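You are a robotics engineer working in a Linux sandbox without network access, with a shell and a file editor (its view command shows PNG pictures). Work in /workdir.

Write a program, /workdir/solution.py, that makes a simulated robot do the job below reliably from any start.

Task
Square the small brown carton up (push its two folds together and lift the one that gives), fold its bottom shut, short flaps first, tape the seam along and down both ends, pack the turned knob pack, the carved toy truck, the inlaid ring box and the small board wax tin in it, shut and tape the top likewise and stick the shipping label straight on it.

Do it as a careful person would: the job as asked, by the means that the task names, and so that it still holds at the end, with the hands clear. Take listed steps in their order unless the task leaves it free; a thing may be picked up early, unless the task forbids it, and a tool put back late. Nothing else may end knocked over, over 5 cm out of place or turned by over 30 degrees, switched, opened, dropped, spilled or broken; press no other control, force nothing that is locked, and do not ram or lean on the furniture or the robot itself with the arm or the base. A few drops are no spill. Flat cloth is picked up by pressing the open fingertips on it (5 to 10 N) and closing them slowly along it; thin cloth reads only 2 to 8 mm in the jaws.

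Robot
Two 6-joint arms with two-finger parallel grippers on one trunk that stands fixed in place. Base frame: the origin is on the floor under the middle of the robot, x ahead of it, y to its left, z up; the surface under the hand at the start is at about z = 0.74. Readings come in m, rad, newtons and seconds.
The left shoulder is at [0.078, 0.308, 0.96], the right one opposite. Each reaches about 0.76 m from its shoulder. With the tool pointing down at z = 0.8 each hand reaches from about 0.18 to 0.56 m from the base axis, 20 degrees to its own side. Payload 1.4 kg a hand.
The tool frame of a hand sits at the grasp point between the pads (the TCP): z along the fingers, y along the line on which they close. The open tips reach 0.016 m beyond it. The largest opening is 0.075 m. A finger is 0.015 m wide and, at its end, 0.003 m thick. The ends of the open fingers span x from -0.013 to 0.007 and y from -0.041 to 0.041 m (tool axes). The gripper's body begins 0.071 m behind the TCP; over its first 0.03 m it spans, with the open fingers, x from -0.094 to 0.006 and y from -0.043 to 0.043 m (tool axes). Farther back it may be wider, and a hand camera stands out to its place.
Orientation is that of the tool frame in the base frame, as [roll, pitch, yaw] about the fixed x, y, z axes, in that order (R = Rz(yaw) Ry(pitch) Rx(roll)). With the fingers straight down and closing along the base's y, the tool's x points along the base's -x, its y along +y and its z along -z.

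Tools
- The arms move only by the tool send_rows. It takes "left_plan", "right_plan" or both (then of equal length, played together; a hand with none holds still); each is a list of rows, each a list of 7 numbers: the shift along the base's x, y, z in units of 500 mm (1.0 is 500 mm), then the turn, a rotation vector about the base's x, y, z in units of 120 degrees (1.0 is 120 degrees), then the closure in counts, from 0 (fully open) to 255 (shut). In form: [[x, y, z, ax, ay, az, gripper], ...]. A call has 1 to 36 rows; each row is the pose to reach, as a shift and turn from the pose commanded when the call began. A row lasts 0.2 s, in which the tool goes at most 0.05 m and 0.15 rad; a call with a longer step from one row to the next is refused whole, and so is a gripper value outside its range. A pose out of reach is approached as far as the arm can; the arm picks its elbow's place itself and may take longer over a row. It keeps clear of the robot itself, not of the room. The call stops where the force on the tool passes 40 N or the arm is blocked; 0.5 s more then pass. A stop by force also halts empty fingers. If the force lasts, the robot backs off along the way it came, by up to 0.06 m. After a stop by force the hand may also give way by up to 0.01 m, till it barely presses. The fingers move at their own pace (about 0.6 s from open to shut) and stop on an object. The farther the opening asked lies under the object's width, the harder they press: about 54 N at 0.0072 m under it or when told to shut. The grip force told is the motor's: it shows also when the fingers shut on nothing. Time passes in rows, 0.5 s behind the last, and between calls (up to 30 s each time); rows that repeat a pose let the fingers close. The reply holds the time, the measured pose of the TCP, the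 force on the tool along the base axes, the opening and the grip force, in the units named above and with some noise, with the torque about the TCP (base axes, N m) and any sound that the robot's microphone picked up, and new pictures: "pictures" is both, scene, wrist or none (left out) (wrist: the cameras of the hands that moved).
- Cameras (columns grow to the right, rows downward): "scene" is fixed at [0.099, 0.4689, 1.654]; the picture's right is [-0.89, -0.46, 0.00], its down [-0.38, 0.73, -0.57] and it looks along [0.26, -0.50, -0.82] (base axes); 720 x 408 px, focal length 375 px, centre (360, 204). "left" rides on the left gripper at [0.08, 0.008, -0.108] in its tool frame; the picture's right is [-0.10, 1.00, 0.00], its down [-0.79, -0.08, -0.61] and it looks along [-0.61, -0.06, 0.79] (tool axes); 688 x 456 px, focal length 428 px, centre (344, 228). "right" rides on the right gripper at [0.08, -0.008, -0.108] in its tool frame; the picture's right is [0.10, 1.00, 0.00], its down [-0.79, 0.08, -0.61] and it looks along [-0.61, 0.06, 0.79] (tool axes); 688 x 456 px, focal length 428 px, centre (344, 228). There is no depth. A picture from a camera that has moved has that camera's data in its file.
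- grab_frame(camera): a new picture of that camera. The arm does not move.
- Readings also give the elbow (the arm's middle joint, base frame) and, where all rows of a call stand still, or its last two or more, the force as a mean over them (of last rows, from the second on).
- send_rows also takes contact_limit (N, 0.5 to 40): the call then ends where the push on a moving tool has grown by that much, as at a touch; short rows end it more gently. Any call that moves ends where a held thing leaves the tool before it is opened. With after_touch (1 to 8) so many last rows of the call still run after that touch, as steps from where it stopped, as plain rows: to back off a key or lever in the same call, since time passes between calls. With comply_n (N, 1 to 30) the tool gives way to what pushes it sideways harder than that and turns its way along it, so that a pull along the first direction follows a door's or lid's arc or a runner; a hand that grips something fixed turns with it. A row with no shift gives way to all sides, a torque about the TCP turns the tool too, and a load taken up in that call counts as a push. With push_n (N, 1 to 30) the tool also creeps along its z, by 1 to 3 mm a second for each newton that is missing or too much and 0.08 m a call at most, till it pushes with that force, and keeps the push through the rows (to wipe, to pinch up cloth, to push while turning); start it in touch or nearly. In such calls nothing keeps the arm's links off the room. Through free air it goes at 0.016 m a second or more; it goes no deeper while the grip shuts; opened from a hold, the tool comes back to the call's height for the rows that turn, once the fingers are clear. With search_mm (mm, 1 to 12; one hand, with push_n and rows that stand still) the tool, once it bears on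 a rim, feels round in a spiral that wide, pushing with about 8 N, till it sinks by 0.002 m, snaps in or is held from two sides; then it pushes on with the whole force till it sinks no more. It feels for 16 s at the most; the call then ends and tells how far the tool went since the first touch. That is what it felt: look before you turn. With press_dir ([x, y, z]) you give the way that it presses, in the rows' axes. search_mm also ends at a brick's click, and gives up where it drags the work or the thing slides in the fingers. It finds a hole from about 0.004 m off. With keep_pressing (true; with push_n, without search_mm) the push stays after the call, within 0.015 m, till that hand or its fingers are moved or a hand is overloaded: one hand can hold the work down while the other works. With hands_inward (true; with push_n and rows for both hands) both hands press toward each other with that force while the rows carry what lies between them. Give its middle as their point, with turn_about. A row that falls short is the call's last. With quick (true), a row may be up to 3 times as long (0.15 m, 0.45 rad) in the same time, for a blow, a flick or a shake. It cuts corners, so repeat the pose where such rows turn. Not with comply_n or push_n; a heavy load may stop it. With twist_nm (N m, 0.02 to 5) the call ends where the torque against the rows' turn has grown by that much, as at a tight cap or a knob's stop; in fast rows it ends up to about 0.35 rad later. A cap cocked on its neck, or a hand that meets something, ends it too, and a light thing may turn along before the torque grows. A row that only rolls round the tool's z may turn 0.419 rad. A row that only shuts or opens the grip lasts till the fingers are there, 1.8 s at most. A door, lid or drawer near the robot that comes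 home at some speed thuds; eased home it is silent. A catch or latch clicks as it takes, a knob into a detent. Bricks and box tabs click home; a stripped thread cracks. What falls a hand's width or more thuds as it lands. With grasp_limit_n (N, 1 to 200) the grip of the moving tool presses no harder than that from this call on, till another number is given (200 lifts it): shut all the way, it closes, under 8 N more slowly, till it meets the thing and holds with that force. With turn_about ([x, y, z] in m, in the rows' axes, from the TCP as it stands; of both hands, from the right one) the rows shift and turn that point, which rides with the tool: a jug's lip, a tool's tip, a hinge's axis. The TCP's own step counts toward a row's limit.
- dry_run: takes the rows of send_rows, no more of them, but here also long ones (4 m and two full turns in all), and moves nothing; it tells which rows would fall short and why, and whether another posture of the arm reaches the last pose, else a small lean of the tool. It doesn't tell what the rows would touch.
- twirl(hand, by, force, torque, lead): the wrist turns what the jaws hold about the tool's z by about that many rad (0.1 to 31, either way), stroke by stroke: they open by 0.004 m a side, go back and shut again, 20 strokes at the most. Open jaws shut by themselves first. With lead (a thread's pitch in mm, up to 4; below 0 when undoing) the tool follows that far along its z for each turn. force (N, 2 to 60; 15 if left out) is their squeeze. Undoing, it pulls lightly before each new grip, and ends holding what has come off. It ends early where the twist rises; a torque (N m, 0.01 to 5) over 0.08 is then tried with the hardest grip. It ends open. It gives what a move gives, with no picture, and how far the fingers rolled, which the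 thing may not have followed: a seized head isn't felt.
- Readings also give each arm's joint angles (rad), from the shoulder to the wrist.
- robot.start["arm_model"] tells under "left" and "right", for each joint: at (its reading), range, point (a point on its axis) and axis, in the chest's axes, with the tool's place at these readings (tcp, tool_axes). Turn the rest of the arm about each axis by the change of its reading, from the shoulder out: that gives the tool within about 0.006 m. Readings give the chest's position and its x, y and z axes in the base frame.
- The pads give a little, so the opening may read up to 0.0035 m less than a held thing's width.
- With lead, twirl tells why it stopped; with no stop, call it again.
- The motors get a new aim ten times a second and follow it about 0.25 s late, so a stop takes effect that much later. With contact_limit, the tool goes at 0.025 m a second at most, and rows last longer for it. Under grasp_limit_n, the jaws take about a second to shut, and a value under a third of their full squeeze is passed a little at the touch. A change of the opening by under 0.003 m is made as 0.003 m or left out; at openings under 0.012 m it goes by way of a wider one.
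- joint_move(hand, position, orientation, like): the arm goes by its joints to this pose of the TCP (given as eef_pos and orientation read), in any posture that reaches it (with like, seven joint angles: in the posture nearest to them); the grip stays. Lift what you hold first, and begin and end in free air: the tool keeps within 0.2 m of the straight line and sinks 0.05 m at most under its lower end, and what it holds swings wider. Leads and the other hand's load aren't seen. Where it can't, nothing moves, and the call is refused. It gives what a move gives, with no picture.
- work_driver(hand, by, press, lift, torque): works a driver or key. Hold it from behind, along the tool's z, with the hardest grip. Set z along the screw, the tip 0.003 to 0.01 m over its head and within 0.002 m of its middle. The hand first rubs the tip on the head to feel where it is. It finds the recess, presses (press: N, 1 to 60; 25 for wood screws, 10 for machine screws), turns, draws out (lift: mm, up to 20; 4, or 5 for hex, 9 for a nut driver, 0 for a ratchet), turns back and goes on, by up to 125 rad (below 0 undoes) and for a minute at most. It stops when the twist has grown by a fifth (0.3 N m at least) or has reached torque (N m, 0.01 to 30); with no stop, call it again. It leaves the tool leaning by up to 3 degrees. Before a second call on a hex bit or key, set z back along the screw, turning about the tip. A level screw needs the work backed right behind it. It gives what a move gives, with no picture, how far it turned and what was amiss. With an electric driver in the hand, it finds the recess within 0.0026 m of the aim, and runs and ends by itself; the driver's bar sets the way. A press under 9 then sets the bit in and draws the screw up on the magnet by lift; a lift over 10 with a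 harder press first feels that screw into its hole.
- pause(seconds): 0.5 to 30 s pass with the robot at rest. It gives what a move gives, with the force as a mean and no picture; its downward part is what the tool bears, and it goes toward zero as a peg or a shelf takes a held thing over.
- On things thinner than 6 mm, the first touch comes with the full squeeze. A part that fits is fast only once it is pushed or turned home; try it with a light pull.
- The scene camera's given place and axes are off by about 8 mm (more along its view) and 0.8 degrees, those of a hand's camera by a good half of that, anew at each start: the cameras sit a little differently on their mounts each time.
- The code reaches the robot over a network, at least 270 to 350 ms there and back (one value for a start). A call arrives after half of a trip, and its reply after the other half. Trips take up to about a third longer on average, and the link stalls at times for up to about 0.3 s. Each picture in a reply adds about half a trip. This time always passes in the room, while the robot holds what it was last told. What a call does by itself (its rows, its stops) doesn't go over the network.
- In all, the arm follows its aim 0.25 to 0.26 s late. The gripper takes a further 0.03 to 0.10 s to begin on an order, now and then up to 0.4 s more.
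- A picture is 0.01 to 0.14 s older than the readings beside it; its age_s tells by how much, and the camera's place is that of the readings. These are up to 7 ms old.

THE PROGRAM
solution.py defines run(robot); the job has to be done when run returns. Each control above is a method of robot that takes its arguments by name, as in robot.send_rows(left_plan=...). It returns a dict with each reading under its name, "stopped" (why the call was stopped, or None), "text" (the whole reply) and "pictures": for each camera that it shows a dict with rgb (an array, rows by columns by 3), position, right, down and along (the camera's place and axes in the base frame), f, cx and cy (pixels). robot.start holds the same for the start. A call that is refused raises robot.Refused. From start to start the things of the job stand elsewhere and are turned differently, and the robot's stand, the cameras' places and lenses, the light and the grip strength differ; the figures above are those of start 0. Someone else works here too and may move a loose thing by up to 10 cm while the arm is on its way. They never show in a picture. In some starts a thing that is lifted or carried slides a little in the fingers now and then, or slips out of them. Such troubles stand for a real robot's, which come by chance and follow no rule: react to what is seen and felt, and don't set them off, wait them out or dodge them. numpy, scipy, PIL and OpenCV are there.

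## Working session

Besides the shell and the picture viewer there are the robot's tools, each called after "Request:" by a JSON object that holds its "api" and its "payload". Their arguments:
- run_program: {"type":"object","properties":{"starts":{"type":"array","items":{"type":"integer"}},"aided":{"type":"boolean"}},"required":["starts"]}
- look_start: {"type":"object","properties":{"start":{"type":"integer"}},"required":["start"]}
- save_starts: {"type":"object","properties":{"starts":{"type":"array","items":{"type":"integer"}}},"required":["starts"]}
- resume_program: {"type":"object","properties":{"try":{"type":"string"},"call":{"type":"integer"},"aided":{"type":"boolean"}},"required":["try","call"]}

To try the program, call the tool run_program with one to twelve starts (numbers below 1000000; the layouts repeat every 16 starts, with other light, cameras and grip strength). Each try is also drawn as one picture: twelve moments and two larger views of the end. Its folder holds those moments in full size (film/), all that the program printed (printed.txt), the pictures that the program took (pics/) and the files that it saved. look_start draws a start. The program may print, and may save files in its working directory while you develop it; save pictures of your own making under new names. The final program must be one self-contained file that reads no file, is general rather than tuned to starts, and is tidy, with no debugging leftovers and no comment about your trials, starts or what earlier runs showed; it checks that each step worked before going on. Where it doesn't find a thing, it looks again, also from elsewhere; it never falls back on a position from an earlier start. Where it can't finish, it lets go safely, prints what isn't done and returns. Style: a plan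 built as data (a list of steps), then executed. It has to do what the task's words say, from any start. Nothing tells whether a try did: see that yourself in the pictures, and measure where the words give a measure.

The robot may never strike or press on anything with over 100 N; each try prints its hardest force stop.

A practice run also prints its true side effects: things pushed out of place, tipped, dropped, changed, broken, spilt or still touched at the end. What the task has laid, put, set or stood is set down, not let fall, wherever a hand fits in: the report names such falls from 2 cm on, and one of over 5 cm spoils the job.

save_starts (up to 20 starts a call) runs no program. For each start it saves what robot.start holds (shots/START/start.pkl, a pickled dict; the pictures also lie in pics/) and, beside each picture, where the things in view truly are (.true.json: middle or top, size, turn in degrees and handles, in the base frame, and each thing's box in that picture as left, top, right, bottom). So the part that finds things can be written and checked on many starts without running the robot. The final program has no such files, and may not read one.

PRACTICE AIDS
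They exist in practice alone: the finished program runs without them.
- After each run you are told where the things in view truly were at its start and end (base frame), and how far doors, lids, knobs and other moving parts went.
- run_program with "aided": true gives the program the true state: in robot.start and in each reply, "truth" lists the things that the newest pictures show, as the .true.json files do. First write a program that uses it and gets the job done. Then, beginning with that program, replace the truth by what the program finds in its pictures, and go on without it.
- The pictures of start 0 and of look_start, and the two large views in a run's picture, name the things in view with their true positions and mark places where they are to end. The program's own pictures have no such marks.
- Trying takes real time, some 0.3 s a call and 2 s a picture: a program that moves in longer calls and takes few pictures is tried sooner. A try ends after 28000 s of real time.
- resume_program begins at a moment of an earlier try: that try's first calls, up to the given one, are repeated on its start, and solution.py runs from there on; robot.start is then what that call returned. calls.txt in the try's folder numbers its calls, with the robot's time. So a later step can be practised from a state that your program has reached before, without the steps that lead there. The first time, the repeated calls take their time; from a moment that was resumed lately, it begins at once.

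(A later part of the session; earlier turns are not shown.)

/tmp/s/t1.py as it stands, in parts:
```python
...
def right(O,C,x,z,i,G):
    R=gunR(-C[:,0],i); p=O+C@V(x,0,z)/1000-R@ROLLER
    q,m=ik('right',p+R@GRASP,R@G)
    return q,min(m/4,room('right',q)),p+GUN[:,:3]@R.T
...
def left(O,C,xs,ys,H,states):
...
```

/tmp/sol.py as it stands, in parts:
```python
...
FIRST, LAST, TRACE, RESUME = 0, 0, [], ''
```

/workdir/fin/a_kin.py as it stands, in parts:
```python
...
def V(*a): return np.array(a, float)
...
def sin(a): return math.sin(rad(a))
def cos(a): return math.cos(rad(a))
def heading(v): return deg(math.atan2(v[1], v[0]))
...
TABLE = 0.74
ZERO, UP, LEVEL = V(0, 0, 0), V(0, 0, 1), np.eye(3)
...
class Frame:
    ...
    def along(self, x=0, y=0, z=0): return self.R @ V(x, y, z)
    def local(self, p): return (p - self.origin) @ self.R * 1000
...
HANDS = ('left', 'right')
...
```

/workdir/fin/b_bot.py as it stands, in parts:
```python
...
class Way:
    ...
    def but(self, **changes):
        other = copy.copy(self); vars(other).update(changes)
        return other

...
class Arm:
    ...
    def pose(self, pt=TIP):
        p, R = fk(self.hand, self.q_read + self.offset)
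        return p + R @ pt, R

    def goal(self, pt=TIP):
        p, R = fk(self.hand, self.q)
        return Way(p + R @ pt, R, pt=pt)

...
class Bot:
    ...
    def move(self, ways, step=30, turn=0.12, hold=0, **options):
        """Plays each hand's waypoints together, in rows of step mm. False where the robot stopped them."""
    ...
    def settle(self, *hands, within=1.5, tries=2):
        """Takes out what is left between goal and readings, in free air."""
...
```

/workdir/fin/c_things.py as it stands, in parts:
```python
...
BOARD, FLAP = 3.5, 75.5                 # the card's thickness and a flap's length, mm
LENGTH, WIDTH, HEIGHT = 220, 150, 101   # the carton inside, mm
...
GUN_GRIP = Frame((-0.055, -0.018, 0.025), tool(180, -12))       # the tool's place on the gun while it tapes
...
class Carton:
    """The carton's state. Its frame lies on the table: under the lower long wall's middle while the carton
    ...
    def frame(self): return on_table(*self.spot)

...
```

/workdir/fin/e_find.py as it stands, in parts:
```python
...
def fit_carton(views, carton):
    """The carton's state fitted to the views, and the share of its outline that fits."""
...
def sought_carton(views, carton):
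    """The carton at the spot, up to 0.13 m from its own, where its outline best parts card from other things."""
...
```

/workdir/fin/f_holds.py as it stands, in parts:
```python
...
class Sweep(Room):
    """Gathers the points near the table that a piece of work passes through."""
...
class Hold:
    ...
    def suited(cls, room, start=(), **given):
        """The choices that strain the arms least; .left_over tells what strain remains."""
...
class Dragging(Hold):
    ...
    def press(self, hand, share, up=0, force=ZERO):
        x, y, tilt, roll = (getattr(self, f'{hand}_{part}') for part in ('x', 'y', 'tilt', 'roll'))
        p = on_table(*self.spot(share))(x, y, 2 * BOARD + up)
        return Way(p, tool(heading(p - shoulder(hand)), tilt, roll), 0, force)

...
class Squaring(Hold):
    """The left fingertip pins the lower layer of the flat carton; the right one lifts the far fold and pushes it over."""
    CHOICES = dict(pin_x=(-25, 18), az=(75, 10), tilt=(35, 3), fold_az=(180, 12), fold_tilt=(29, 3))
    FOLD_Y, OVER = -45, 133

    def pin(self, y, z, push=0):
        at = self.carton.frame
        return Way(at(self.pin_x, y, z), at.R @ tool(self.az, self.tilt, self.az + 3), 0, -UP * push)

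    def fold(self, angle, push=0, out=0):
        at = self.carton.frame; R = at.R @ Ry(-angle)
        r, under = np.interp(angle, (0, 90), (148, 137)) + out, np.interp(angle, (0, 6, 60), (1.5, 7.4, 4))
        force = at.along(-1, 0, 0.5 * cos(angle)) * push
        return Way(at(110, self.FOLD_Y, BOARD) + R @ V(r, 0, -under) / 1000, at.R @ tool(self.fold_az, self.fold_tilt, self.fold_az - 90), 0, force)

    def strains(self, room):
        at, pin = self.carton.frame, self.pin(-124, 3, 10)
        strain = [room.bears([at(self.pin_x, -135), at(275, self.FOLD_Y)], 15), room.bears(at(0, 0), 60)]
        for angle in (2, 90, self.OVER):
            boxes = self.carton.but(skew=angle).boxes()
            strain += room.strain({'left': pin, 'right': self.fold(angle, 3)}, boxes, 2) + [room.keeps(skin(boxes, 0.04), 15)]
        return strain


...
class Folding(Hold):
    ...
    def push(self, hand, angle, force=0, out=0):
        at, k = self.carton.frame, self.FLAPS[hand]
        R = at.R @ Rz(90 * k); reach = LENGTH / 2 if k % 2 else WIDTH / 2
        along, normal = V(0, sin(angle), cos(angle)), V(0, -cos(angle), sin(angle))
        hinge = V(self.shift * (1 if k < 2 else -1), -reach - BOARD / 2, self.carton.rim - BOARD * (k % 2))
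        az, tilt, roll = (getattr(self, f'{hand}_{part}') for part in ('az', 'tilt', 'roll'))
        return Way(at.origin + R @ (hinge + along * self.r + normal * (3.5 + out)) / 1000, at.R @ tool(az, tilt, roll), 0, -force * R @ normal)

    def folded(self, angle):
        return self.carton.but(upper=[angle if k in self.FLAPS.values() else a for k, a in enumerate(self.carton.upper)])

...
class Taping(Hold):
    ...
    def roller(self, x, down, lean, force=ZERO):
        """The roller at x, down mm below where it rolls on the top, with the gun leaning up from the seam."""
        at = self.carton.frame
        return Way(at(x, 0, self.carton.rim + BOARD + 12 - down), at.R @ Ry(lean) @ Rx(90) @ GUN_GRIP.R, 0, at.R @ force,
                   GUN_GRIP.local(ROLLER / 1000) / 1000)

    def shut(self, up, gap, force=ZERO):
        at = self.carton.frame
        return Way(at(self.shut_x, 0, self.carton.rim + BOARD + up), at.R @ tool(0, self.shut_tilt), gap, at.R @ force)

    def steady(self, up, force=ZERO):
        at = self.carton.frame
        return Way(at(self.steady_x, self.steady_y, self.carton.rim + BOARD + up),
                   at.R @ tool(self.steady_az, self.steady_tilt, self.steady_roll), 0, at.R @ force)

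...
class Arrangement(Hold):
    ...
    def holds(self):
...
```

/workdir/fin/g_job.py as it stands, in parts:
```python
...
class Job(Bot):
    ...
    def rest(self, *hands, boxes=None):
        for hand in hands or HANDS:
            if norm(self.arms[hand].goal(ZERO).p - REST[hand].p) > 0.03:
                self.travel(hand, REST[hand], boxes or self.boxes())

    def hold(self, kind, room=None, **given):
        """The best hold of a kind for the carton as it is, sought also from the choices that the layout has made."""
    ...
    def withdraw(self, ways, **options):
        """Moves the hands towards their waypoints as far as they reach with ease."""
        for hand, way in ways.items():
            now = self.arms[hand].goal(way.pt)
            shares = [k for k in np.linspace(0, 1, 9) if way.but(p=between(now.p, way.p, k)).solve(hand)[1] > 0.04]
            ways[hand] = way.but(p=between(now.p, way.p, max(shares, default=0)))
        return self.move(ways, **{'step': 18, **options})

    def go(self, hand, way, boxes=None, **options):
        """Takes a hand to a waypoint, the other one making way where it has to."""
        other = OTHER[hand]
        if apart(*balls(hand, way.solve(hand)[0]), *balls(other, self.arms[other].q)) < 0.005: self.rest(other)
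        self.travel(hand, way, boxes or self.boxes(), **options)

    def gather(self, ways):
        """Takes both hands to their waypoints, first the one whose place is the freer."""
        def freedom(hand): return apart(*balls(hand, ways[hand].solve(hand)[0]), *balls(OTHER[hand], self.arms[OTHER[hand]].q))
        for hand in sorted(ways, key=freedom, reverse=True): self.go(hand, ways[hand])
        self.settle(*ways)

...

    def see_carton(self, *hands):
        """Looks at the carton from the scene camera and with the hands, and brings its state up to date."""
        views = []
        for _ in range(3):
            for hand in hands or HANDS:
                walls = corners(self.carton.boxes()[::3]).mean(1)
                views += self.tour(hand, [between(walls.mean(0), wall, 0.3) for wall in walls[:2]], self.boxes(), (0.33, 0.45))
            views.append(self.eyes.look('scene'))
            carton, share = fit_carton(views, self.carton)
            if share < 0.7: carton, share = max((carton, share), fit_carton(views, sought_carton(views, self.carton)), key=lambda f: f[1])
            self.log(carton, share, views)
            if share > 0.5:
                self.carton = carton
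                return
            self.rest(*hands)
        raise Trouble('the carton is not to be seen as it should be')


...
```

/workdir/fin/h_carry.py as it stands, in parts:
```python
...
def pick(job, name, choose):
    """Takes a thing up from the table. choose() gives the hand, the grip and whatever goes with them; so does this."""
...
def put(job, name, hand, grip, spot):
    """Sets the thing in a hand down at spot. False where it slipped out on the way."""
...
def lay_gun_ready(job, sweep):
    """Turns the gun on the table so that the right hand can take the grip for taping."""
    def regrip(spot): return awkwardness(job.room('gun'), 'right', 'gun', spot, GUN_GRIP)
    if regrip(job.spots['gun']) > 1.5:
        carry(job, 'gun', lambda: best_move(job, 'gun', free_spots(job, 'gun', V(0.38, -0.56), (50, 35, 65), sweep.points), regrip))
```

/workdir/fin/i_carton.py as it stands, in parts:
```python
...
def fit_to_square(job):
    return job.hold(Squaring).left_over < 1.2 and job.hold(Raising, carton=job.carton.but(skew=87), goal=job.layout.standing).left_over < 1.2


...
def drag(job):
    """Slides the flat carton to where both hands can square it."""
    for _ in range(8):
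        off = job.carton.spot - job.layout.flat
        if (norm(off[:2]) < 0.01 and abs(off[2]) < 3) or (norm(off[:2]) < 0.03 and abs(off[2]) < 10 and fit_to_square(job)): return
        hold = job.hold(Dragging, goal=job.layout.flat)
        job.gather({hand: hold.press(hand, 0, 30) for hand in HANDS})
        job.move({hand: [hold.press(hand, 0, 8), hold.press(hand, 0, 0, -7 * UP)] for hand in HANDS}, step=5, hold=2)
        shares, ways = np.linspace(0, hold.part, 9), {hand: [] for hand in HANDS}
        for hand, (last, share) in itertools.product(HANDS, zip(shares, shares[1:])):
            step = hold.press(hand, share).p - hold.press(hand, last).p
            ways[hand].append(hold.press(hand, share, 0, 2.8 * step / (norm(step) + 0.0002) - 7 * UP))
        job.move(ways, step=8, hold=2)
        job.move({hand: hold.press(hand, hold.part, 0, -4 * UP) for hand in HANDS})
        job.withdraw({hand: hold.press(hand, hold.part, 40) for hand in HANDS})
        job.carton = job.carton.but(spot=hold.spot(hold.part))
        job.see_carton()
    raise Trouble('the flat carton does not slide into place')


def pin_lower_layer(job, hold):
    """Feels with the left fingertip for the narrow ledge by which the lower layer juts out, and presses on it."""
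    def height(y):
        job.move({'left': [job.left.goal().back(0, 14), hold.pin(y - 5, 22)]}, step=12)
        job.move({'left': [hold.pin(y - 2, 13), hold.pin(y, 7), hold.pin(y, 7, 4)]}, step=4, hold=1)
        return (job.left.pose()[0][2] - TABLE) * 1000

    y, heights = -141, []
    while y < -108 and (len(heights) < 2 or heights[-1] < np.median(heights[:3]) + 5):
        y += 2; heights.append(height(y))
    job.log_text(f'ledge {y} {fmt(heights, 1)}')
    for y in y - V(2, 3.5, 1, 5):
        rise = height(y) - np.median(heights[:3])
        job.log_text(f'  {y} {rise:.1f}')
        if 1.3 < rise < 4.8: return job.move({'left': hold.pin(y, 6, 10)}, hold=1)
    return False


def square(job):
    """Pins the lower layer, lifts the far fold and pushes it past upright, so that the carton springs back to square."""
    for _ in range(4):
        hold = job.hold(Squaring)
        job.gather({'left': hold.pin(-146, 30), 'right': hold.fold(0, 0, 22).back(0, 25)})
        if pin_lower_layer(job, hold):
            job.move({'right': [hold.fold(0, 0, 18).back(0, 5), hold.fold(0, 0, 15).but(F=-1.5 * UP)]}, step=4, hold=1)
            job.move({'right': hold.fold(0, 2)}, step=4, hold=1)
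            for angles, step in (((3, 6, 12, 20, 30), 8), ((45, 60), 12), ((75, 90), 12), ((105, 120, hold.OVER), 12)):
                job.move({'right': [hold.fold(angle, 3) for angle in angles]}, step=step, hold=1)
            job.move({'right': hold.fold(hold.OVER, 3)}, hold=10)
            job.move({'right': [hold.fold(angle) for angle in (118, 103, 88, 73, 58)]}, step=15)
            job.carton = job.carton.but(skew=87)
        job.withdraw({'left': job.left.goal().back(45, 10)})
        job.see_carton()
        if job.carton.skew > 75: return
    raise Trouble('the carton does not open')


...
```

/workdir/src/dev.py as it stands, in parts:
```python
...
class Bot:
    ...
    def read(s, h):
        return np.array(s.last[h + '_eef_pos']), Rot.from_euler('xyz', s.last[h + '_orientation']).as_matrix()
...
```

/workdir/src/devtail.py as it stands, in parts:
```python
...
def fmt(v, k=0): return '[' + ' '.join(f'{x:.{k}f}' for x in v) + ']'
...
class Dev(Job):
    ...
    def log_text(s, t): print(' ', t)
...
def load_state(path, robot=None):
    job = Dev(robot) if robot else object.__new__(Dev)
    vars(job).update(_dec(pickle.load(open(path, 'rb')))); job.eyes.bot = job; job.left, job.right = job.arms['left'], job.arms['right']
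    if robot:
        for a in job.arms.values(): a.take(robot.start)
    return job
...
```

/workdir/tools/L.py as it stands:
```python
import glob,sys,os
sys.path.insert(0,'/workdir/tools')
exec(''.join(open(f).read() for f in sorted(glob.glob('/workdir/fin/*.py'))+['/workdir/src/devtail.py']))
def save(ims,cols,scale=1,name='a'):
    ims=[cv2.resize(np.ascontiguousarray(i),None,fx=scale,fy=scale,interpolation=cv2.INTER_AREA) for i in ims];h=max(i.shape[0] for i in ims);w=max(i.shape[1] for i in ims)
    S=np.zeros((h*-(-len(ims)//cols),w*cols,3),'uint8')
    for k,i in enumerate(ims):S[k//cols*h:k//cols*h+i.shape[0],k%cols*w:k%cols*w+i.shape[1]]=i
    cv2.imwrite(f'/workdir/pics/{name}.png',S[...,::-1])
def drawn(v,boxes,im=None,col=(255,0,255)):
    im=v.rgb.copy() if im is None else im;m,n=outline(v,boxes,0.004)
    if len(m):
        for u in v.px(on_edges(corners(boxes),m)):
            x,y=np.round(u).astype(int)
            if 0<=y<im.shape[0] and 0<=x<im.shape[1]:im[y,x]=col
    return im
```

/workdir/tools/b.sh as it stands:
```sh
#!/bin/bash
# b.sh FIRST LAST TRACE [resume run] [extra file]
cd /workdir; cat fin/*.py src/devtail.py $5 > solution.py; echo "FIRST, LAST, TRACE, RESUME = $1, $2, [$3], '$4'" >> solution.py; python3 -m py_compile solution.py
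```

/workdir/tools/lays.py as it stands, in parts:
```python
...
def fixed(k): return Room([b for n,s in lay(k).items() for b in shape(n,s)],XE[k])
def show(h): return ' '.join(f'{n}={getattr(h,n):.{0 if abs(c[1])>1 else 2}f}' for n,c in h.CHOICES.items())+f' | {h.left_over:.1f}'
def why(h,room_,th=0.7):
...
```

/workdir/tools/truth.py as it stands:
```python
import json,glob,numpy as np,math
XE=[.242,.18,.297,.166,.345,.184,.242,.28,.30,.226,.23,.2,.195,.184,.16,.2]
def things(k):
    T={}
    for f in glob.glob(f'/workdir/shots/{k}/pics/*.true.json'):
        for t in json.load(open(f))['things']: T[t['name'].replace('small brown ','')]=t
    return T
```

```bash
cd /workdir && python3 - <<'E'
p='fin/i_carton.py';s=open(p).read()
s=s.replace("""    def height(y):
        job.move(""","""    def height(y):
        trace, job.trace = job.trace, False
        job.move(""").replace("""        return (job.left.pose()""","""        job.trace = trace
        return (job.left.pose()""")
s=s.replace("""        job.see_carton()
        if job.carton.skew > 75: return
""","""        job.see_carton(otherwise=flat)
        if job.carton.skew > 75: return
""").replace("        hold = job.hold(Squaring)\n","        flat, hold = job.carton, job.hold(Squaring)\n")
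open(p,'w').write(s)
p='fin/g_job.py';s=open(p).read()
s=s.replace("def see_carton(self, *hands):","def see_carton(self, *hands, otherwise=None):").replace("and brings its state up to date.\"\"\"","and brings its state up to date.\n\n        otherwise is a state that it may be in instead.\n        \"\"\"")
s=s.replace("""            if share < 0.7: carton, share = max((carton, share), fit_carton(views, sought_carton(views, self.carton)), key=lambda f: f[1])
""","""            for state in filter(None, (self.carton, otherwise)):
                if share < 0.65: carton, share = max((carton, share), fit_carton(views, sought_carton(views, state)), key=lambda f: f[1])
""")
open(p,'w').write(s)
E
tools/b.sh 4 4 "4" 064_start0
```

```text
(no output)
```

Request:
{"api": "resume_program", "payload": {"try": "064_start0", "call": 102, "aided": true}}

```text
start 0: the program ran to its end; ended at 364 s after 52 calls; force stops 0; side effects: none; picture: runs/066_start0/film.png
truly, at the start (base frame, m): small brown carton middle [0.506, -0.221, 0.742], turned -89.0 degrees; turned knob pack middle [0.447, 0.208, 0.758], turned -175.0 degrees; small brown carton inside top [0.461, -0.222, 0.818], turned -89.0 degrees; carved toy truck middle [0.492, 0.017, 0.759], turned 97.0 degrees; inlaid ring box middle [0.363, -0.055, 0.759], turned -13.0 degrees; small board wax tin middle [0.323, 0.085, 0.755], turned -37.0 degrees; shipping label middle [0.594, 0.043, 0.815], turned -102.0 degrees; small brown carton left bottom flap middle [0.42, -0.188, 0.748], turned to 0.0 degrees (shut 90.0, open 0.0); small brown carton front bottom flap middle [0.417, -0.223, 0.742], turned to 0.0 degrees (shut 90.0, open 0.0); small brown carton left wall middle [0.505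, -0.186, 0.748], turned to 2.0 degrees (shut 90.0, open 0.0); small brown carton back bottom flap middle [0.42, -0.373, 0.751], turned to 0.0 degrees (shut 90.0, open 0.0); small brown carton back wall middle [0.509, -0.371, 0.751], turned to 178.0 degrees (shut 90.0, open 0.0); small brown carton left top flap middle [0.59, -0.184, 0.748], turned to 0.0 degrees (shut 90.0, open 0.0); small brown carton front top flap middle [0.595, -0.219, 0.742], turned to 0.0 degrees (shut 90.0, open 0.0); small brown carton back top flap middle [0.598, -0.369, 0.751], turned to 0.0 degrees (shut 90.0, open 0.0); label feeder middle [0.619, 0.038, 0.777], turned -102.0 degrees
truly, at the end (base frame, m): small brown carton middle [0.431, -0.099, 0.742], turned -76.0 degrees; turned knob pack middle [0.447, 0.208, 0.758], turned -175.0 degrees; carved toy truck middle [0.557, 0.187, 0.759], turned 96.0 degrees; inlaid ring box middle [0.336, 0.179, 0.759], turned -13.0 degrees; small board wax tin middle [0.323, 0.085, 0.755], turned -37.0 degrees; shipping label middle [0.594, 0.043, 0.815], turned -102.0 degrees; small brown carton back bottom flap middle [0.348, -0.133, 0.895], turned to 0.0 degrees (shut 90.0, open 0.0); small brown carton right bottom flap middle [0.379, -0.234, 0.818], turned to 0.0 degrees (shut 90.0, open 0.0); small brown carton back wall middle [0.434, -0.111, 0.895], turned to 94.8 degrees (shut 90.0, open 0.0); small brown carton left bottom flap middle [0.323, -0.018, 0.819], turned to 0.4 degrees (shut 90.0, open 0.0); small brown carton right wall middle [0.461, -0.213, 0.818], turned to 85.2 degrees (shut 90.0, open 0.0); small brown carton left wall middle [0.405, 0.003, 0.819], turned to 85.2 degrees (shut 90.0, open 0.0); small brown carton front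 bottom flap middle [0.345, -0.121, 0.742], turned to -0.1 degrees (shut 90.0, open 0.0); small brown carton back top flap middle [0.521, -0.089, 0.895], turned to 0.0 degrees (shut 90.0, open 0.0); small brown carton right top flap middle [0.543, -0.192, 0.818], turned to -0.0 degrees (shut 90.0, open 0.0); small brown carton left top flap middle [0.487, 0.025, 0.819], turned to 0.0 degrees (shut 90.0, open 0.0)
truly, parts that move: small brown carton left bottom flap turns from 90 (shut) to 0 (open) degrees: 0 at the start, 0 to 0.5 on the way, 0.4 at the end; small brown carton front bottom flap turns from 90 (shut) to 0 (open) degrees: 0 at the start, -0.1 to 0.1 on the way, -0.1 at the end; small brown carton left wall turns from 90 (shut) to 0 (open) degrees: 2 at the start, 2 to 134.5 on the way, 85.2 at the end; small brown carton back bottom flap turns from 90 (shut) to 0 (open) degrees: 0 at the start, 0 to 0 on the way, 0 at the end; small brown carton back wall turns from 90 (shut) to 0 (open) degrees: 178 at the start, 45.5 to 178 on the way, 94.8 at the end; small brown carton left top flap turns from 90 (shut) to 0 (open) degrees: 0 at the start, 0 to 0 on the way, 0 at the end; small brown carton front top flap turns from 90 (shut) to 0 (open) degrees: 0 at the start, 0 to 0.1 on the way, 0 at the end; small brown carton back top flap turns from 90 (shut) to 0 (open) degrees: 0 at the start, 0 to 0 on the way, 0 at the end
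  Squaring -21 78 35 180 29 | 0.7
#105 l[-18 -146 30] F[-0 0 0] r[281 -45 26] F[0 0 -0] lW=2 c[429 -104 742]-76/0
#106 l[-21 -146 30] F[0 0 -0] r[281 -44 25] F[-0 -0 0] lW=2 c[429 -104 742]-76/0
  ledge -117 [1.9 1.9 2.2 2.2 1.8 1.9 1.9 1.6 2.0 5.0 4.7 10.1]
    -119.0 7.0
    -120.5 2.2
#135 l[-22 -124 2] F[0 0 -9] lW=2 c[431 -103 742]-77/0
#136 r[276 -46 5] F[-1 0 -3] lW=2 c[431 -103 742]-77/0
#137 r[259 -43 5] F[-2 -1 -0] lW=2 c[431 -103 742]-77/0
#138 r[242 -40 67] F[-3 -1 2] lW=26 c[431 -100 742]-76/0
#139 r[183 -41 125] F[-3 -1 1] lW=59 c[431 -99 742]-76/0
#140 r[108 -46 139] F[-2 -0 1] lW=91 c[431 -99 742]-76/0
#141 r[12 -47 107] F[-1 -0 -0] lW=134 c[431 -99 742]-76/0
#142 r[12 -47 107] F[-1 -0 -0] lW=134 c[431 -99 742]-76/0
#143 r[188 -45 122] F[-0 0 -0] lW=85 c[431 -99 742]-76/0
#144 l[-28 -147 48] F[0 0 0] lW=85 c[431 -99 742]-76/0
  see #154 [437 -93 -74] 0.93 n5 sk86 [-1 0 2 0] err[-4 8 -0]2
4 square #154 t0 cpu2 lW=85 c[431 -99 742]-76/0
```

```bash
cd /workdir && python3 - <<'E'
p='fin/i_carton.py';s=open(p).read()
a=s.index("    y, heights = -141, []");b=s.index("def square(")
s=s[:a]+'''    def on_ledge(z): return 1.3 < z - np.median(heights[:3]) < 4.8

    y, heights = -137, [height(-139), height(-137)]
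    while y < -108 and heights[-1] < np.median(heights[:3]) + 4.8 and not all(map(on_ledge, heights[-3:])):
        y += 2; heights.append(height(y))
    job.log_text(f'ledge {y} {fmt(heights, 1)}')
    for back in (0, 3.5, 5, 2, 6.5):
        if on_ledge(height(y - back) if back else heights[-1]):
            job.move({'left': hold.pin(y - back, 6, 11)}, hold=1)
            job.log_text(f'  {back} {(job.left.pose()[0][2] - TABLE) * 1000:.1f}')
            return True
    return False


'''+s[b:]
s=s.replace("""        job.move(ways, step=8, hold=2)
""","""        job.move(ways, step=8, hold=2)
        for _ in range(3):
            misses = {hand: (hold.press(hand, hold.part).p - arm.pose()[0]) * V(1, 1, 0) for hand, arm in job.arms.items()}
            job.log_text(str([fmt(m[:2] * 1000) for m in misses.values()]))
            if max(map(norm, misses.values())) < 0.005: break
            ways = {hand: [hold.press(hand, hold.part, 0, ways[hand][-1].F + 150 * miss)] for hand, miss in misses.items()}
            job.move(ways, hold=2)
""")
s=s.replace("job.move({hand: hold.press(hand, hold.part, 0, -4 * UP) for hand in HANDS})","job.move({hand: hold.press(hand, hold.part, 0, -5 * UP).but(p=arm.pose()[0]) for hand, arm in job.arms.items()})")
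s=s.replace("job.move({'right': hold.fold(hold.OVER, 3)}, hold=10)","job.move({'right': hold.fold(hold.OVER, 3)}, hold=30)").replace("(118, 103, 88, 73, 58)","(125, 110, 95, 80, 60)").replace("(105, 120, hold.OVER)","(105, 120, 130, hold.OVER)")
open(p,'w').write(s)
p='fin/f_holds.py';s=open(p).read()
s=s.replace("FOLD_Y, OVER = -45, 133","FOLD_Y, OVER = -45, 139")
open(p,'w').write(s)
E
cat > fin/j_seal.py <<'E'

# ---------------------------------------------------------------- shutting and taping an end

def fold_pair(job, kind, springs_to):
    """Pushes two facing flaps well past where they are to stay, and holds them there while their creases set."""
    hold = job.hold(kind)
    def pushes(*steps): return {hand: [hold.push(hand, *step) for step in steps] for hand in HANDS}

    job.gather({hand: hold.push(hand, 0, 0, 24).back(0, 35) for hand in HANDS})
    job.move(pushes((0, 0, 24), (0, 0, 5)), step=15)
    angles = np.linspace(0, hold.DEEP, 10)[1:]
    job.move(pushes(*[(angle, 1 + angle / 45) for angle in angles]), step=10, hold=1)
    job.move(pushes((hold.DEEP, 1 + hold.DEEP / 45)), hold=35)
    job.move(pushes(*[(angle,) for angle in np.linspace(hold.DEEP, springs_to - 12, 4)[1:]]), step=15)
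    job.withdraw({hand: arm.goal().back(0, 60) for hand, arm in job.arms.items()})
    job.carton = hold.folded(springs_to)
    job.see_carton()


def take_gun(job):
    lay_gun_ready(job, Sweep(*[hold for _, hold in job.layout.holds()][2:]))
    pick(job, 'gun', lambda: ('right', GUN_GRIP))
    job.gun_rest = job.spots.pop('gun')


def tape(job):
    hold = job.hold(Taping)
    low, end = hold.LEG + 12, hold.END
    job.go('left', hold.shut(70, 75)); job.settle('left')
    job.move({'left': [hold.shut(30, 75, V(0, 0, -3)), hold.shut(10, 60, V(0, 0, -8)), hold.shut(0, 40, V(0, 0, -14))]}, step=10, hold=3)
    job.carton = job.carton.but(upper=[90] * 4)
    job.go('right', hold.roller(end + 25, low, hold.rise), turn=0.08); job.settle('right')
    job.move({'right': [hold.roller(end + 3, low, hold.rise), hold.roller(end, low, hold.rise, V(-5.5, 0, 0))], 'left': [hold.shut(0, 40, V(0, 0, -16)), hold.shut(0, 40, V(3, 0, -16))]}, step=8, hold=3)
    for down in (low - 25, low - 50, 12):
        job.move({'right': hold.roller(end, down, hold.rise, V(-5.5, 0, 0))}, step=6)
    job.move({'right': [hold.roller(end - 4, 3, hold.rise, V(-3, 0, -3)), hold.roller(end - 14, 0, hold.rise, V(0, 0, -6))], 'left': hold.shut(0, 40, V(0, 0, -16))}, step=6)
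    job.move({'right': hold.roller(50, 0, hold.rise - 6, V(0, 0, -6))}, step=8)
    job.withdraw({'left': hold.shut(45, 40)})
    job.go('left', hold.steady(35))
    job.move({'left': [hold.steady(3), hold.steady(0, V(0, 0, -16))]}, step=10, hold=1)
    for x in (0, -55, -108):
        job.move({'right': hold.roller(x, 0, np.interp(x, (-108, 50), (hold.fall, hold.rise - 6)), V(0, 0, -6))}, step=8)
    job.move({'right': [hold.roller(-end + 3, 2, hold.fall, V(0, 0, -3)), hold.roller(-end - 5, 10, hold.fall, V(0, 0, -1)), hold.roller(-end - 2, 18, hold.fall)]}, step=6)
    job.move({'right': hold.roller(-end, 18, hold.fall, V(5.5, 0, 0)), 'left': hold.steady(0, V(-3, 0, -16))}, hold=3)
    for down in (40, 60, low):
        job.move({'right': hold.roller(-end, down, hold.fall, V(5.5, 0, 0))}, step=6)
    job.move({'right': hold.roller(-end, low, hold.fall), 'left': hold.steady(0, V(0, 0, -16))})
    for k in (0.33, 0.66, 1):
        job.move({'right': hold.roller(-end - 50 * k, low - 90 * k, hold.fall + 10 * k)}, step=8)
    job.withdraw({'left': hold.steady(50)})
    job.rest('left')


def return_gun(job):
    job.spots['gun'] = job.gun_rest
    put(job, 'gun', 'right', GUN_GRIP, job.gun_rest)
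    job.see_carton()
E
cat > fin/z_plan.py <<'E'

PLAN = [('survey', survey), ('arrange', arrange), ('make room', make_room), ('drag', drag), ('square', square), ('stand up', stand_up),
        ('short', fold_pair, ShortFolding, 84), ('long', fold_pair, LongFolding, 50), ('gun', take_gun), ('tape', tape), ('gun back', return_gun)]
E
cat > /tmp/dr.py <<'E'
# dry run of steps FIRST..LAST from a saved state, with an ideal robot
exec(open('/workdir/tools/L.py').read());import dry2
job=load_state(f'/workdir/runs/{sys.argv[1]}/s{sys.argv[2]}.pkl');st=dict(time_s=0)
for h,a in job.arms.items(): st.update({h+'_eef_pos':a.sent[0],h+'_orientation':Rotation.from_matrix(a.sent[1]).as_euler('xyz'),h+'_finger_gap':0.0026})
job.robot=dry2.R(st);job.reply=st;job.see_carton=lambda *a,**k:None;job.eyes.look=lambda c:None;job.spot_of=lambda name,*a:job.spots[name];holding=lambda *a:True;job.settle=lambda *a,**k:None
if not hasattr(job.layout,'choices'): job.layout.choices=None
if len(sys.argv)>4: exec(open(sys.argv[4]).read())
for k,(what,step,*args) in enumerate(PLAN):
    if int(sys.argv[2])<=k<=int(sys.argv[3]): step(job,*args);print(k,what,round(job.reply['time_s']))
E
cp /tmp/dr.py tools/dr.py; export OMP_NUM_THREADS=1; python3 tools/dr.py 064_start10 6 10; tools/b.sh 6 7 "6,7" 064_start10
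```

```text
  ShortFolding -18 53 54 14 -42 103 32 14 | 1.0
6 short 30
  LongFolding 3 49 -37 34 28 91 34 137 | 1.1
7 long 57
  gun #239 0.0 right tilt0 [421 -532 -20] [381 -552 50]
8 gun 93
  Taping 84 48 -60 26 -20 49 -38 27 -47 | 0.3
9 tape 156Traceback (most recent call last):
  File "/workdir/tools/dr.py", line 9, in <module>
    if int(sys.argv[2])<=k<=int(sys.argv[3]): step(job,*args);print(k,what,round(job.reply['time_s']))
                                              ~~~~^^^^^^^^^^^
  File "<string>", line 1595, in return_gun
  File "<string>", line 1366, in put
  File "<string>", line 1191, in go
  File "<string>", line 393, in travel
  File "<string>", line 387, in route
Trouble: the right hand finds no free way
```

Request:
{"api": "resume_program", "payload": {"try": "064_start10", "call": 225, "aided": true}}

```text
start 10: the program ran to its end; ended at 626 s after 34 calls; force stops 0; side effects: none; picture: runs/067_start10/film.png
truly, at the start (base frame, m): small brown carton middle [0.448, -0.163, 0.742], turned 2.0 degrees; turned knob pack middle [0.471, 0.086, 0.758], turned -10.0 degrees; small brown carton inside top [0.45, -0.208, 0.818], turned 2.0 degrees; carved toy truck middle [0.35, 0.192, 0.759], turned -113.0 degrees; inlaid ring box middle [0.432, 0.17, 0.759], turned 179.0 degrees; small board wax tin middle [0.433, 0.332, 0.755], turned -27.0 degrees; shipping label middle [0.592, 0.081, 0.815], turned -125.0 degrees; small brown carton left wall middle [0.413, -0.165, 0.748], turned to 2.0 degrees (shut 90.0, open 0.0); small brown carton left top flap middle [0.409, -0.08, 0.748], turned to 0.0 degrees (shut 90.0, open 0.0); small brown carton left bottom flap middle [0.416, -0.249, 0.748], turned to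 0.0 degrees (shut 90.0, open 0.0); small brown carton front top flap middle [0.444, -0.074, 0.742], turned to 0.0 degrees (shut 90.0, open 0.0); small brown carton front bottom flap middle [0.451, -0.252, 0.742], turned to 0.0 degrees (shut 90.0, open 0.0); label feeder middle [0.613, 0.066, 0.777], turned -125.0 degrees; red tape gun middle [0.459, -0.375, 0.769], turned 2.0 degrees; small brown carton back wall middle [0.597, -0.157, 0.751], turned to 178.0 degrees (shut 90.0, open 0.0); small brown carton back top flap middle [0.594, -0.068, 0.751], turned to 0.0 degrees (shut 90.0, open 0.0)
truly, at the end (base frame, m): small brown carton middle [0.38, -0.093, 0.866], turned -21.0 degrees; turned knob pack middle [0.527, 0.19, 0.758], turned -55.0 degrees; small brown carton inside top [0.407, -0.021, 0.911], turned -21.0 degrees; carved toy truck middle [0.35, 0.192, 0.759], turned -113.0 degrees; inlaid ring box middle [0.432, 0.17, 0.759], turned 179.0 degrees; shipping label middle [0.592, 0.081, 0.815], turned -125.0 degrees; small brown carton front bottom flap middle [0.38, -0.092, 0.955], turned to 0.2 degrees (shut 90.0, open 0.0); small brown carton left bottom flap middle [0.328, 0.008, 0.944], turned to 37.0 degrees (shut 90.0, open 0.0); small brown carton back bottom flap middle [0.443, 0.046, 0.955], turned to 1.4 degrees (shut 90.0, open 0.0); small brown carton right bottom flap middle [0.511, -0.061, 0.951], turned to 7.6 degrees (shut 90.0, open 0.0); small brown carton left wall middle [0.307, 0.017, 0.866], turned to 86.1 degrees (shut 90.0, open 0.0); small brown carton back wall middle [0.444, 0.047, 0.866], turned to 93.9 degrees (shut 90.0, open 0.0); small brown carton right wall middle [0.516, -0.063, 0.866], turned to 86.1 degrees (shut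 90.0, open 0.0); small brown carton front top flap middle [0.379, -0.093, 0.778], turned to -0.2 degrees (shut 90.0, open 0.0); small brown carton left top flap middle [0.307, 0.017, 0.782], turned to 0.0 degrees (shut 90.0, open 0.0); small brown carton back top flap middle [0.443, 0.046, 0.778], turned to 1.4 degrees (shut 90.0, open 0.0)
truly, parts that move: small brown carton left wall turns from 90 (shut) to 0 (open) degrees: 2 at the start, 2 to 134.2 on the way, 86.1 at the end; small brown carton left top flap turns from 90 (shut) to 0 (open) degrees: 0 at the start, 0 to 0 on the way, 0 at the end; small brown carton left bottom flap turns from 90 (shut) to 0 (open) degrees: 0 at the start, 0 to 65.8 on the way, 37 at the end; small brown carton front top flap turns from 90 (shut) to 0 (open) degrees: 0 at the start, -3.6 to 1.7 on the way, -0.2 at the end; small brown carton front bottom flap turns from 90 (shut) to 0 (open) degrees: 0 at the start, -12.3 to 1.2 on the way, 0.2 at the end; small brown carton back wall turns from 90 (shut) to 0 (open) degrees: 178 at the start, 45.8 to 178 on the way, 93.9 at the end; small brown carton back top flap turns from 90 (shut) to 0 (open) degrees: 0 at the start, 0 to 2.4 on the way, 1.4 at the end; small brown carton back bottom flap turns from 90 (shut) to 0 (open) degrees: 0 at the start, -13.7 to 1.9 on the way, 1.4 at the end
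  ShortFolding -18 53 54 14 -42 103 32 14 | 1.0
#228 l[-122 -19 225] F[0 0 0] r[119 -18 222] F[0 0 1] ft=2 lW=82 c[385 -124 866]-38/90
#229 l[-81 -22 188] F[5 -1 -19] r[111 -9 182] F[0 4 -11] fb=-12 ft=2 lb=64 lW=82 rb=20 c[391 -125 866]-37/90
#230 l[-81 -22 187] F[4 -1 -18] r[111 -9 182] F[0 4 -11] fb=-12 ft=2 lb=66 lW=82 rb=20 c[391 -124 866]-37/90
#231 l[-83 -17 205] F[4 -0 -5] r[89 -22 198] F[-4 1 -1] fb=-2 ft=2 lb=64 lW=86 rb=13 c[374 -116 870]-41/90
#232 l[-64 -21 231] F[0 1 -0] r[69 -21 253] F[-1 1 -0] fb=-2 lb=37 lW=84 rb=8 c[361 -104 866]-43/90
  see #241 [409 -57 -43] 0.85 n5 sk84 [-1 84 -1 84] err[-4 -10 0]-0
6 short #241 t0 cpu3 fb=-2 lb=37 lW=84 rb=8 c[361 -104 866]-43/90
  LongFolding 2 47 -47 37 21 97 33 139 | 0.4
#244 l[2 104 260] F[-1 -0 1] r[1 -104 258] F[0 -0 0] lb=37 lW=84 rb=8 c[361 -106 866]-43/90
#245 l[3 86 221] F[-0 -0 1] r[1 -87 222] F[0 0 -0] lb=37 lW=84 rb=8 c[359 -108 866]-42/90
#246 l[33 100 222] F[-2 -9 -7] r[-9 -66 171] F[-0 13 -10] bt=2 fb=-4 ft=-4 lb=37 lW=81 rb=8 c[373 -97 866]-49/90
#247 l[33 99 222] F[-2 -9 -7] r[-10 -66 171] F[-0 13 -10] bb=2 bt=2 fb=-4 ft=-4 lb=37 lW=81 rb=8 c[373 -97 866]-49/90
#248 l[17 85 229] F[-2 -5 -1] r[-13 -86 185] F[1 7 1] bb=2 fb=-2 lb=37 lW=84 rb=8 c[354 -108 877]-48/91
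#249 l[15 85 288] F[-2 -5 -1] r[-11 -85 243] F[2 7 2] bb=2 fb=-2 lb=37 lW=84 rb=8 c[356 -108 935]-47/91
  see #259 [404 -26 -21] 0.53 n5 sk87 [50 84 50 84] err[-6 -5 0]0
7 long #259 t0 cpu3 lb=37 lW=86 rb=8 c[380 -93 866]-21/90
```

```bash
cd /workdir && python3 - <<'E'
p='fin/f_holds.py';s=open(p).read()
s=s.replace("FOLD_Y, OVER = -45, 139","FOLD_Y, OVER = -45, 150")
s=s.replace("force = at.along(-1, 0, 0.5 * cos(angle)) * push","force = at.along(-max(sin(angle), angle < 90), 0, cos(angle) * (0.5 if angle < 90 else 1)) * push")
s=s.replace("        for angle in (2, 90, self.OVER):","        for angle in (2, 90, 120, self.OVER):")
open(p,'w').write(s)
p='fin/i_carton.py';s=open(p).read()
a=s.index("            job.move({'right': [hold.fold(0, 0, 18)");b=s.index("            job.carton = job.carton.but(skew=87)")
s=s[:a]+"            push_over(job, hold)\n"+s[b:]
s=s.replace("def square(job):",'''def push_over(job, hold):
    """Lifts the far fold with the right fingertip and pushes it over, as far as it takes to spring back upright."""
    job.move({'right': [hold.fold(0, 0, 18).back(0, 5), hold.fold(0, 0, 15).but(F=-1.5 * UP)]}, step=4, hold=1)
    floor = UP * (job.right.pose()[0][2] - TABLE - 0.001)
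    def arc(angles, push): return {'right': [way.but(p=way.p + floor) for way in (hold.fold(angle, push) for angle in angles)]}

    job.move(arc([0], 2), step=4, hold=1)
    job.move(arc((3, 6, 12, 20, 30), 3), step=8)
    job.move(arc((45, 60, 75, 90, 105, 120, 135, hold.OVER), 3), step=12, hold=3)
    aim = hold.OVER
    for _ in range(3):
        x, _, z = job.carton.frame.local(job.right.pose()[0] - floor)
        short = hold.OVER - heading((x - LENGTH / 2, z - BOARD)) - 1.7
        job.log_text(f'short {short:.1f}')
        if not 1.5 < short < 20: break
        aim += short
        job.move(arc([aim], 3), step=8, hold=3)
    job.move(arc((135, 120, 105, 90, 75, 60), 0), step=15)


def square(job):''').replace("but(skew=87)","but(skew=90)")
open(p,'w').write(s)
p='fin/j_seal.py';s=open(p).read()
s=s.replace("(angle, 1 + angle / 45)","(angle, np.interp(angle, (0, 30), (2, 3.5)))").replace("job.move(pushes((hold.DEEP, 1 + hold.DEEP / 45)), hold=35)","job.move(pushes((hold.DEEP, 3.5)), hold=15)")
s=s.replace("    job.move(pushes(*[(angle, np.interp(angle, (0, 30), (2, 3.5))) for angle in angles]), step=10, hold=1)\n","    for part in np.split(angles, 3): job.move(pushes(*[(angle, np.interp(angle, (0, 30), (2, 3.5))) for angle in part]), step=10, hold=1)\n")
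open(p,'w').write(s)
E
cat > /tmp/t10.py <<'E'
exec(open('/workdir/tools/lays.py').read())
for k,sp in ((0,(.425,-.093,-74)),(4,(.489,-.099,-85)),(3,(.411,-.267,-95)),(13,(.443,-.232,-93))):
    r=fixed(k);h=Squaring.suited(r,carton=Carton(sp));print(k,show(h),why(h,r))
E
export OMP_NUM_THREADS=1; python3 /tmp/t10.py; python3 tools/dr.py 064_start0 4 4 2>&1 | tail -3; tools/b.sh 4 7 "4,6,7" 064_start0
```

```text
0 pin_x=-15 az=84 tilt=36 fold_az=182 fold_tilt=29 | 0.2 
4 pin_x=-4 az=74 tilt=35 fold_az=183 fold_tilt=29 | 1.2 other=1.2
3 pin_x=-32 az=73 tilt=38 fold_az=184 fold_tilt=30 | 16.1 l:lim=0.8 l:self=2.4 other=16.1
13 pin_x=-33 az=77 tilt=37 fold_az=180 fold_tilt=29 | 16.0 other=16.0
                                              ~~~~^^^^^^^^^^^
  File "<string>", line 1539, in square
Trouble: the carton does not open
```

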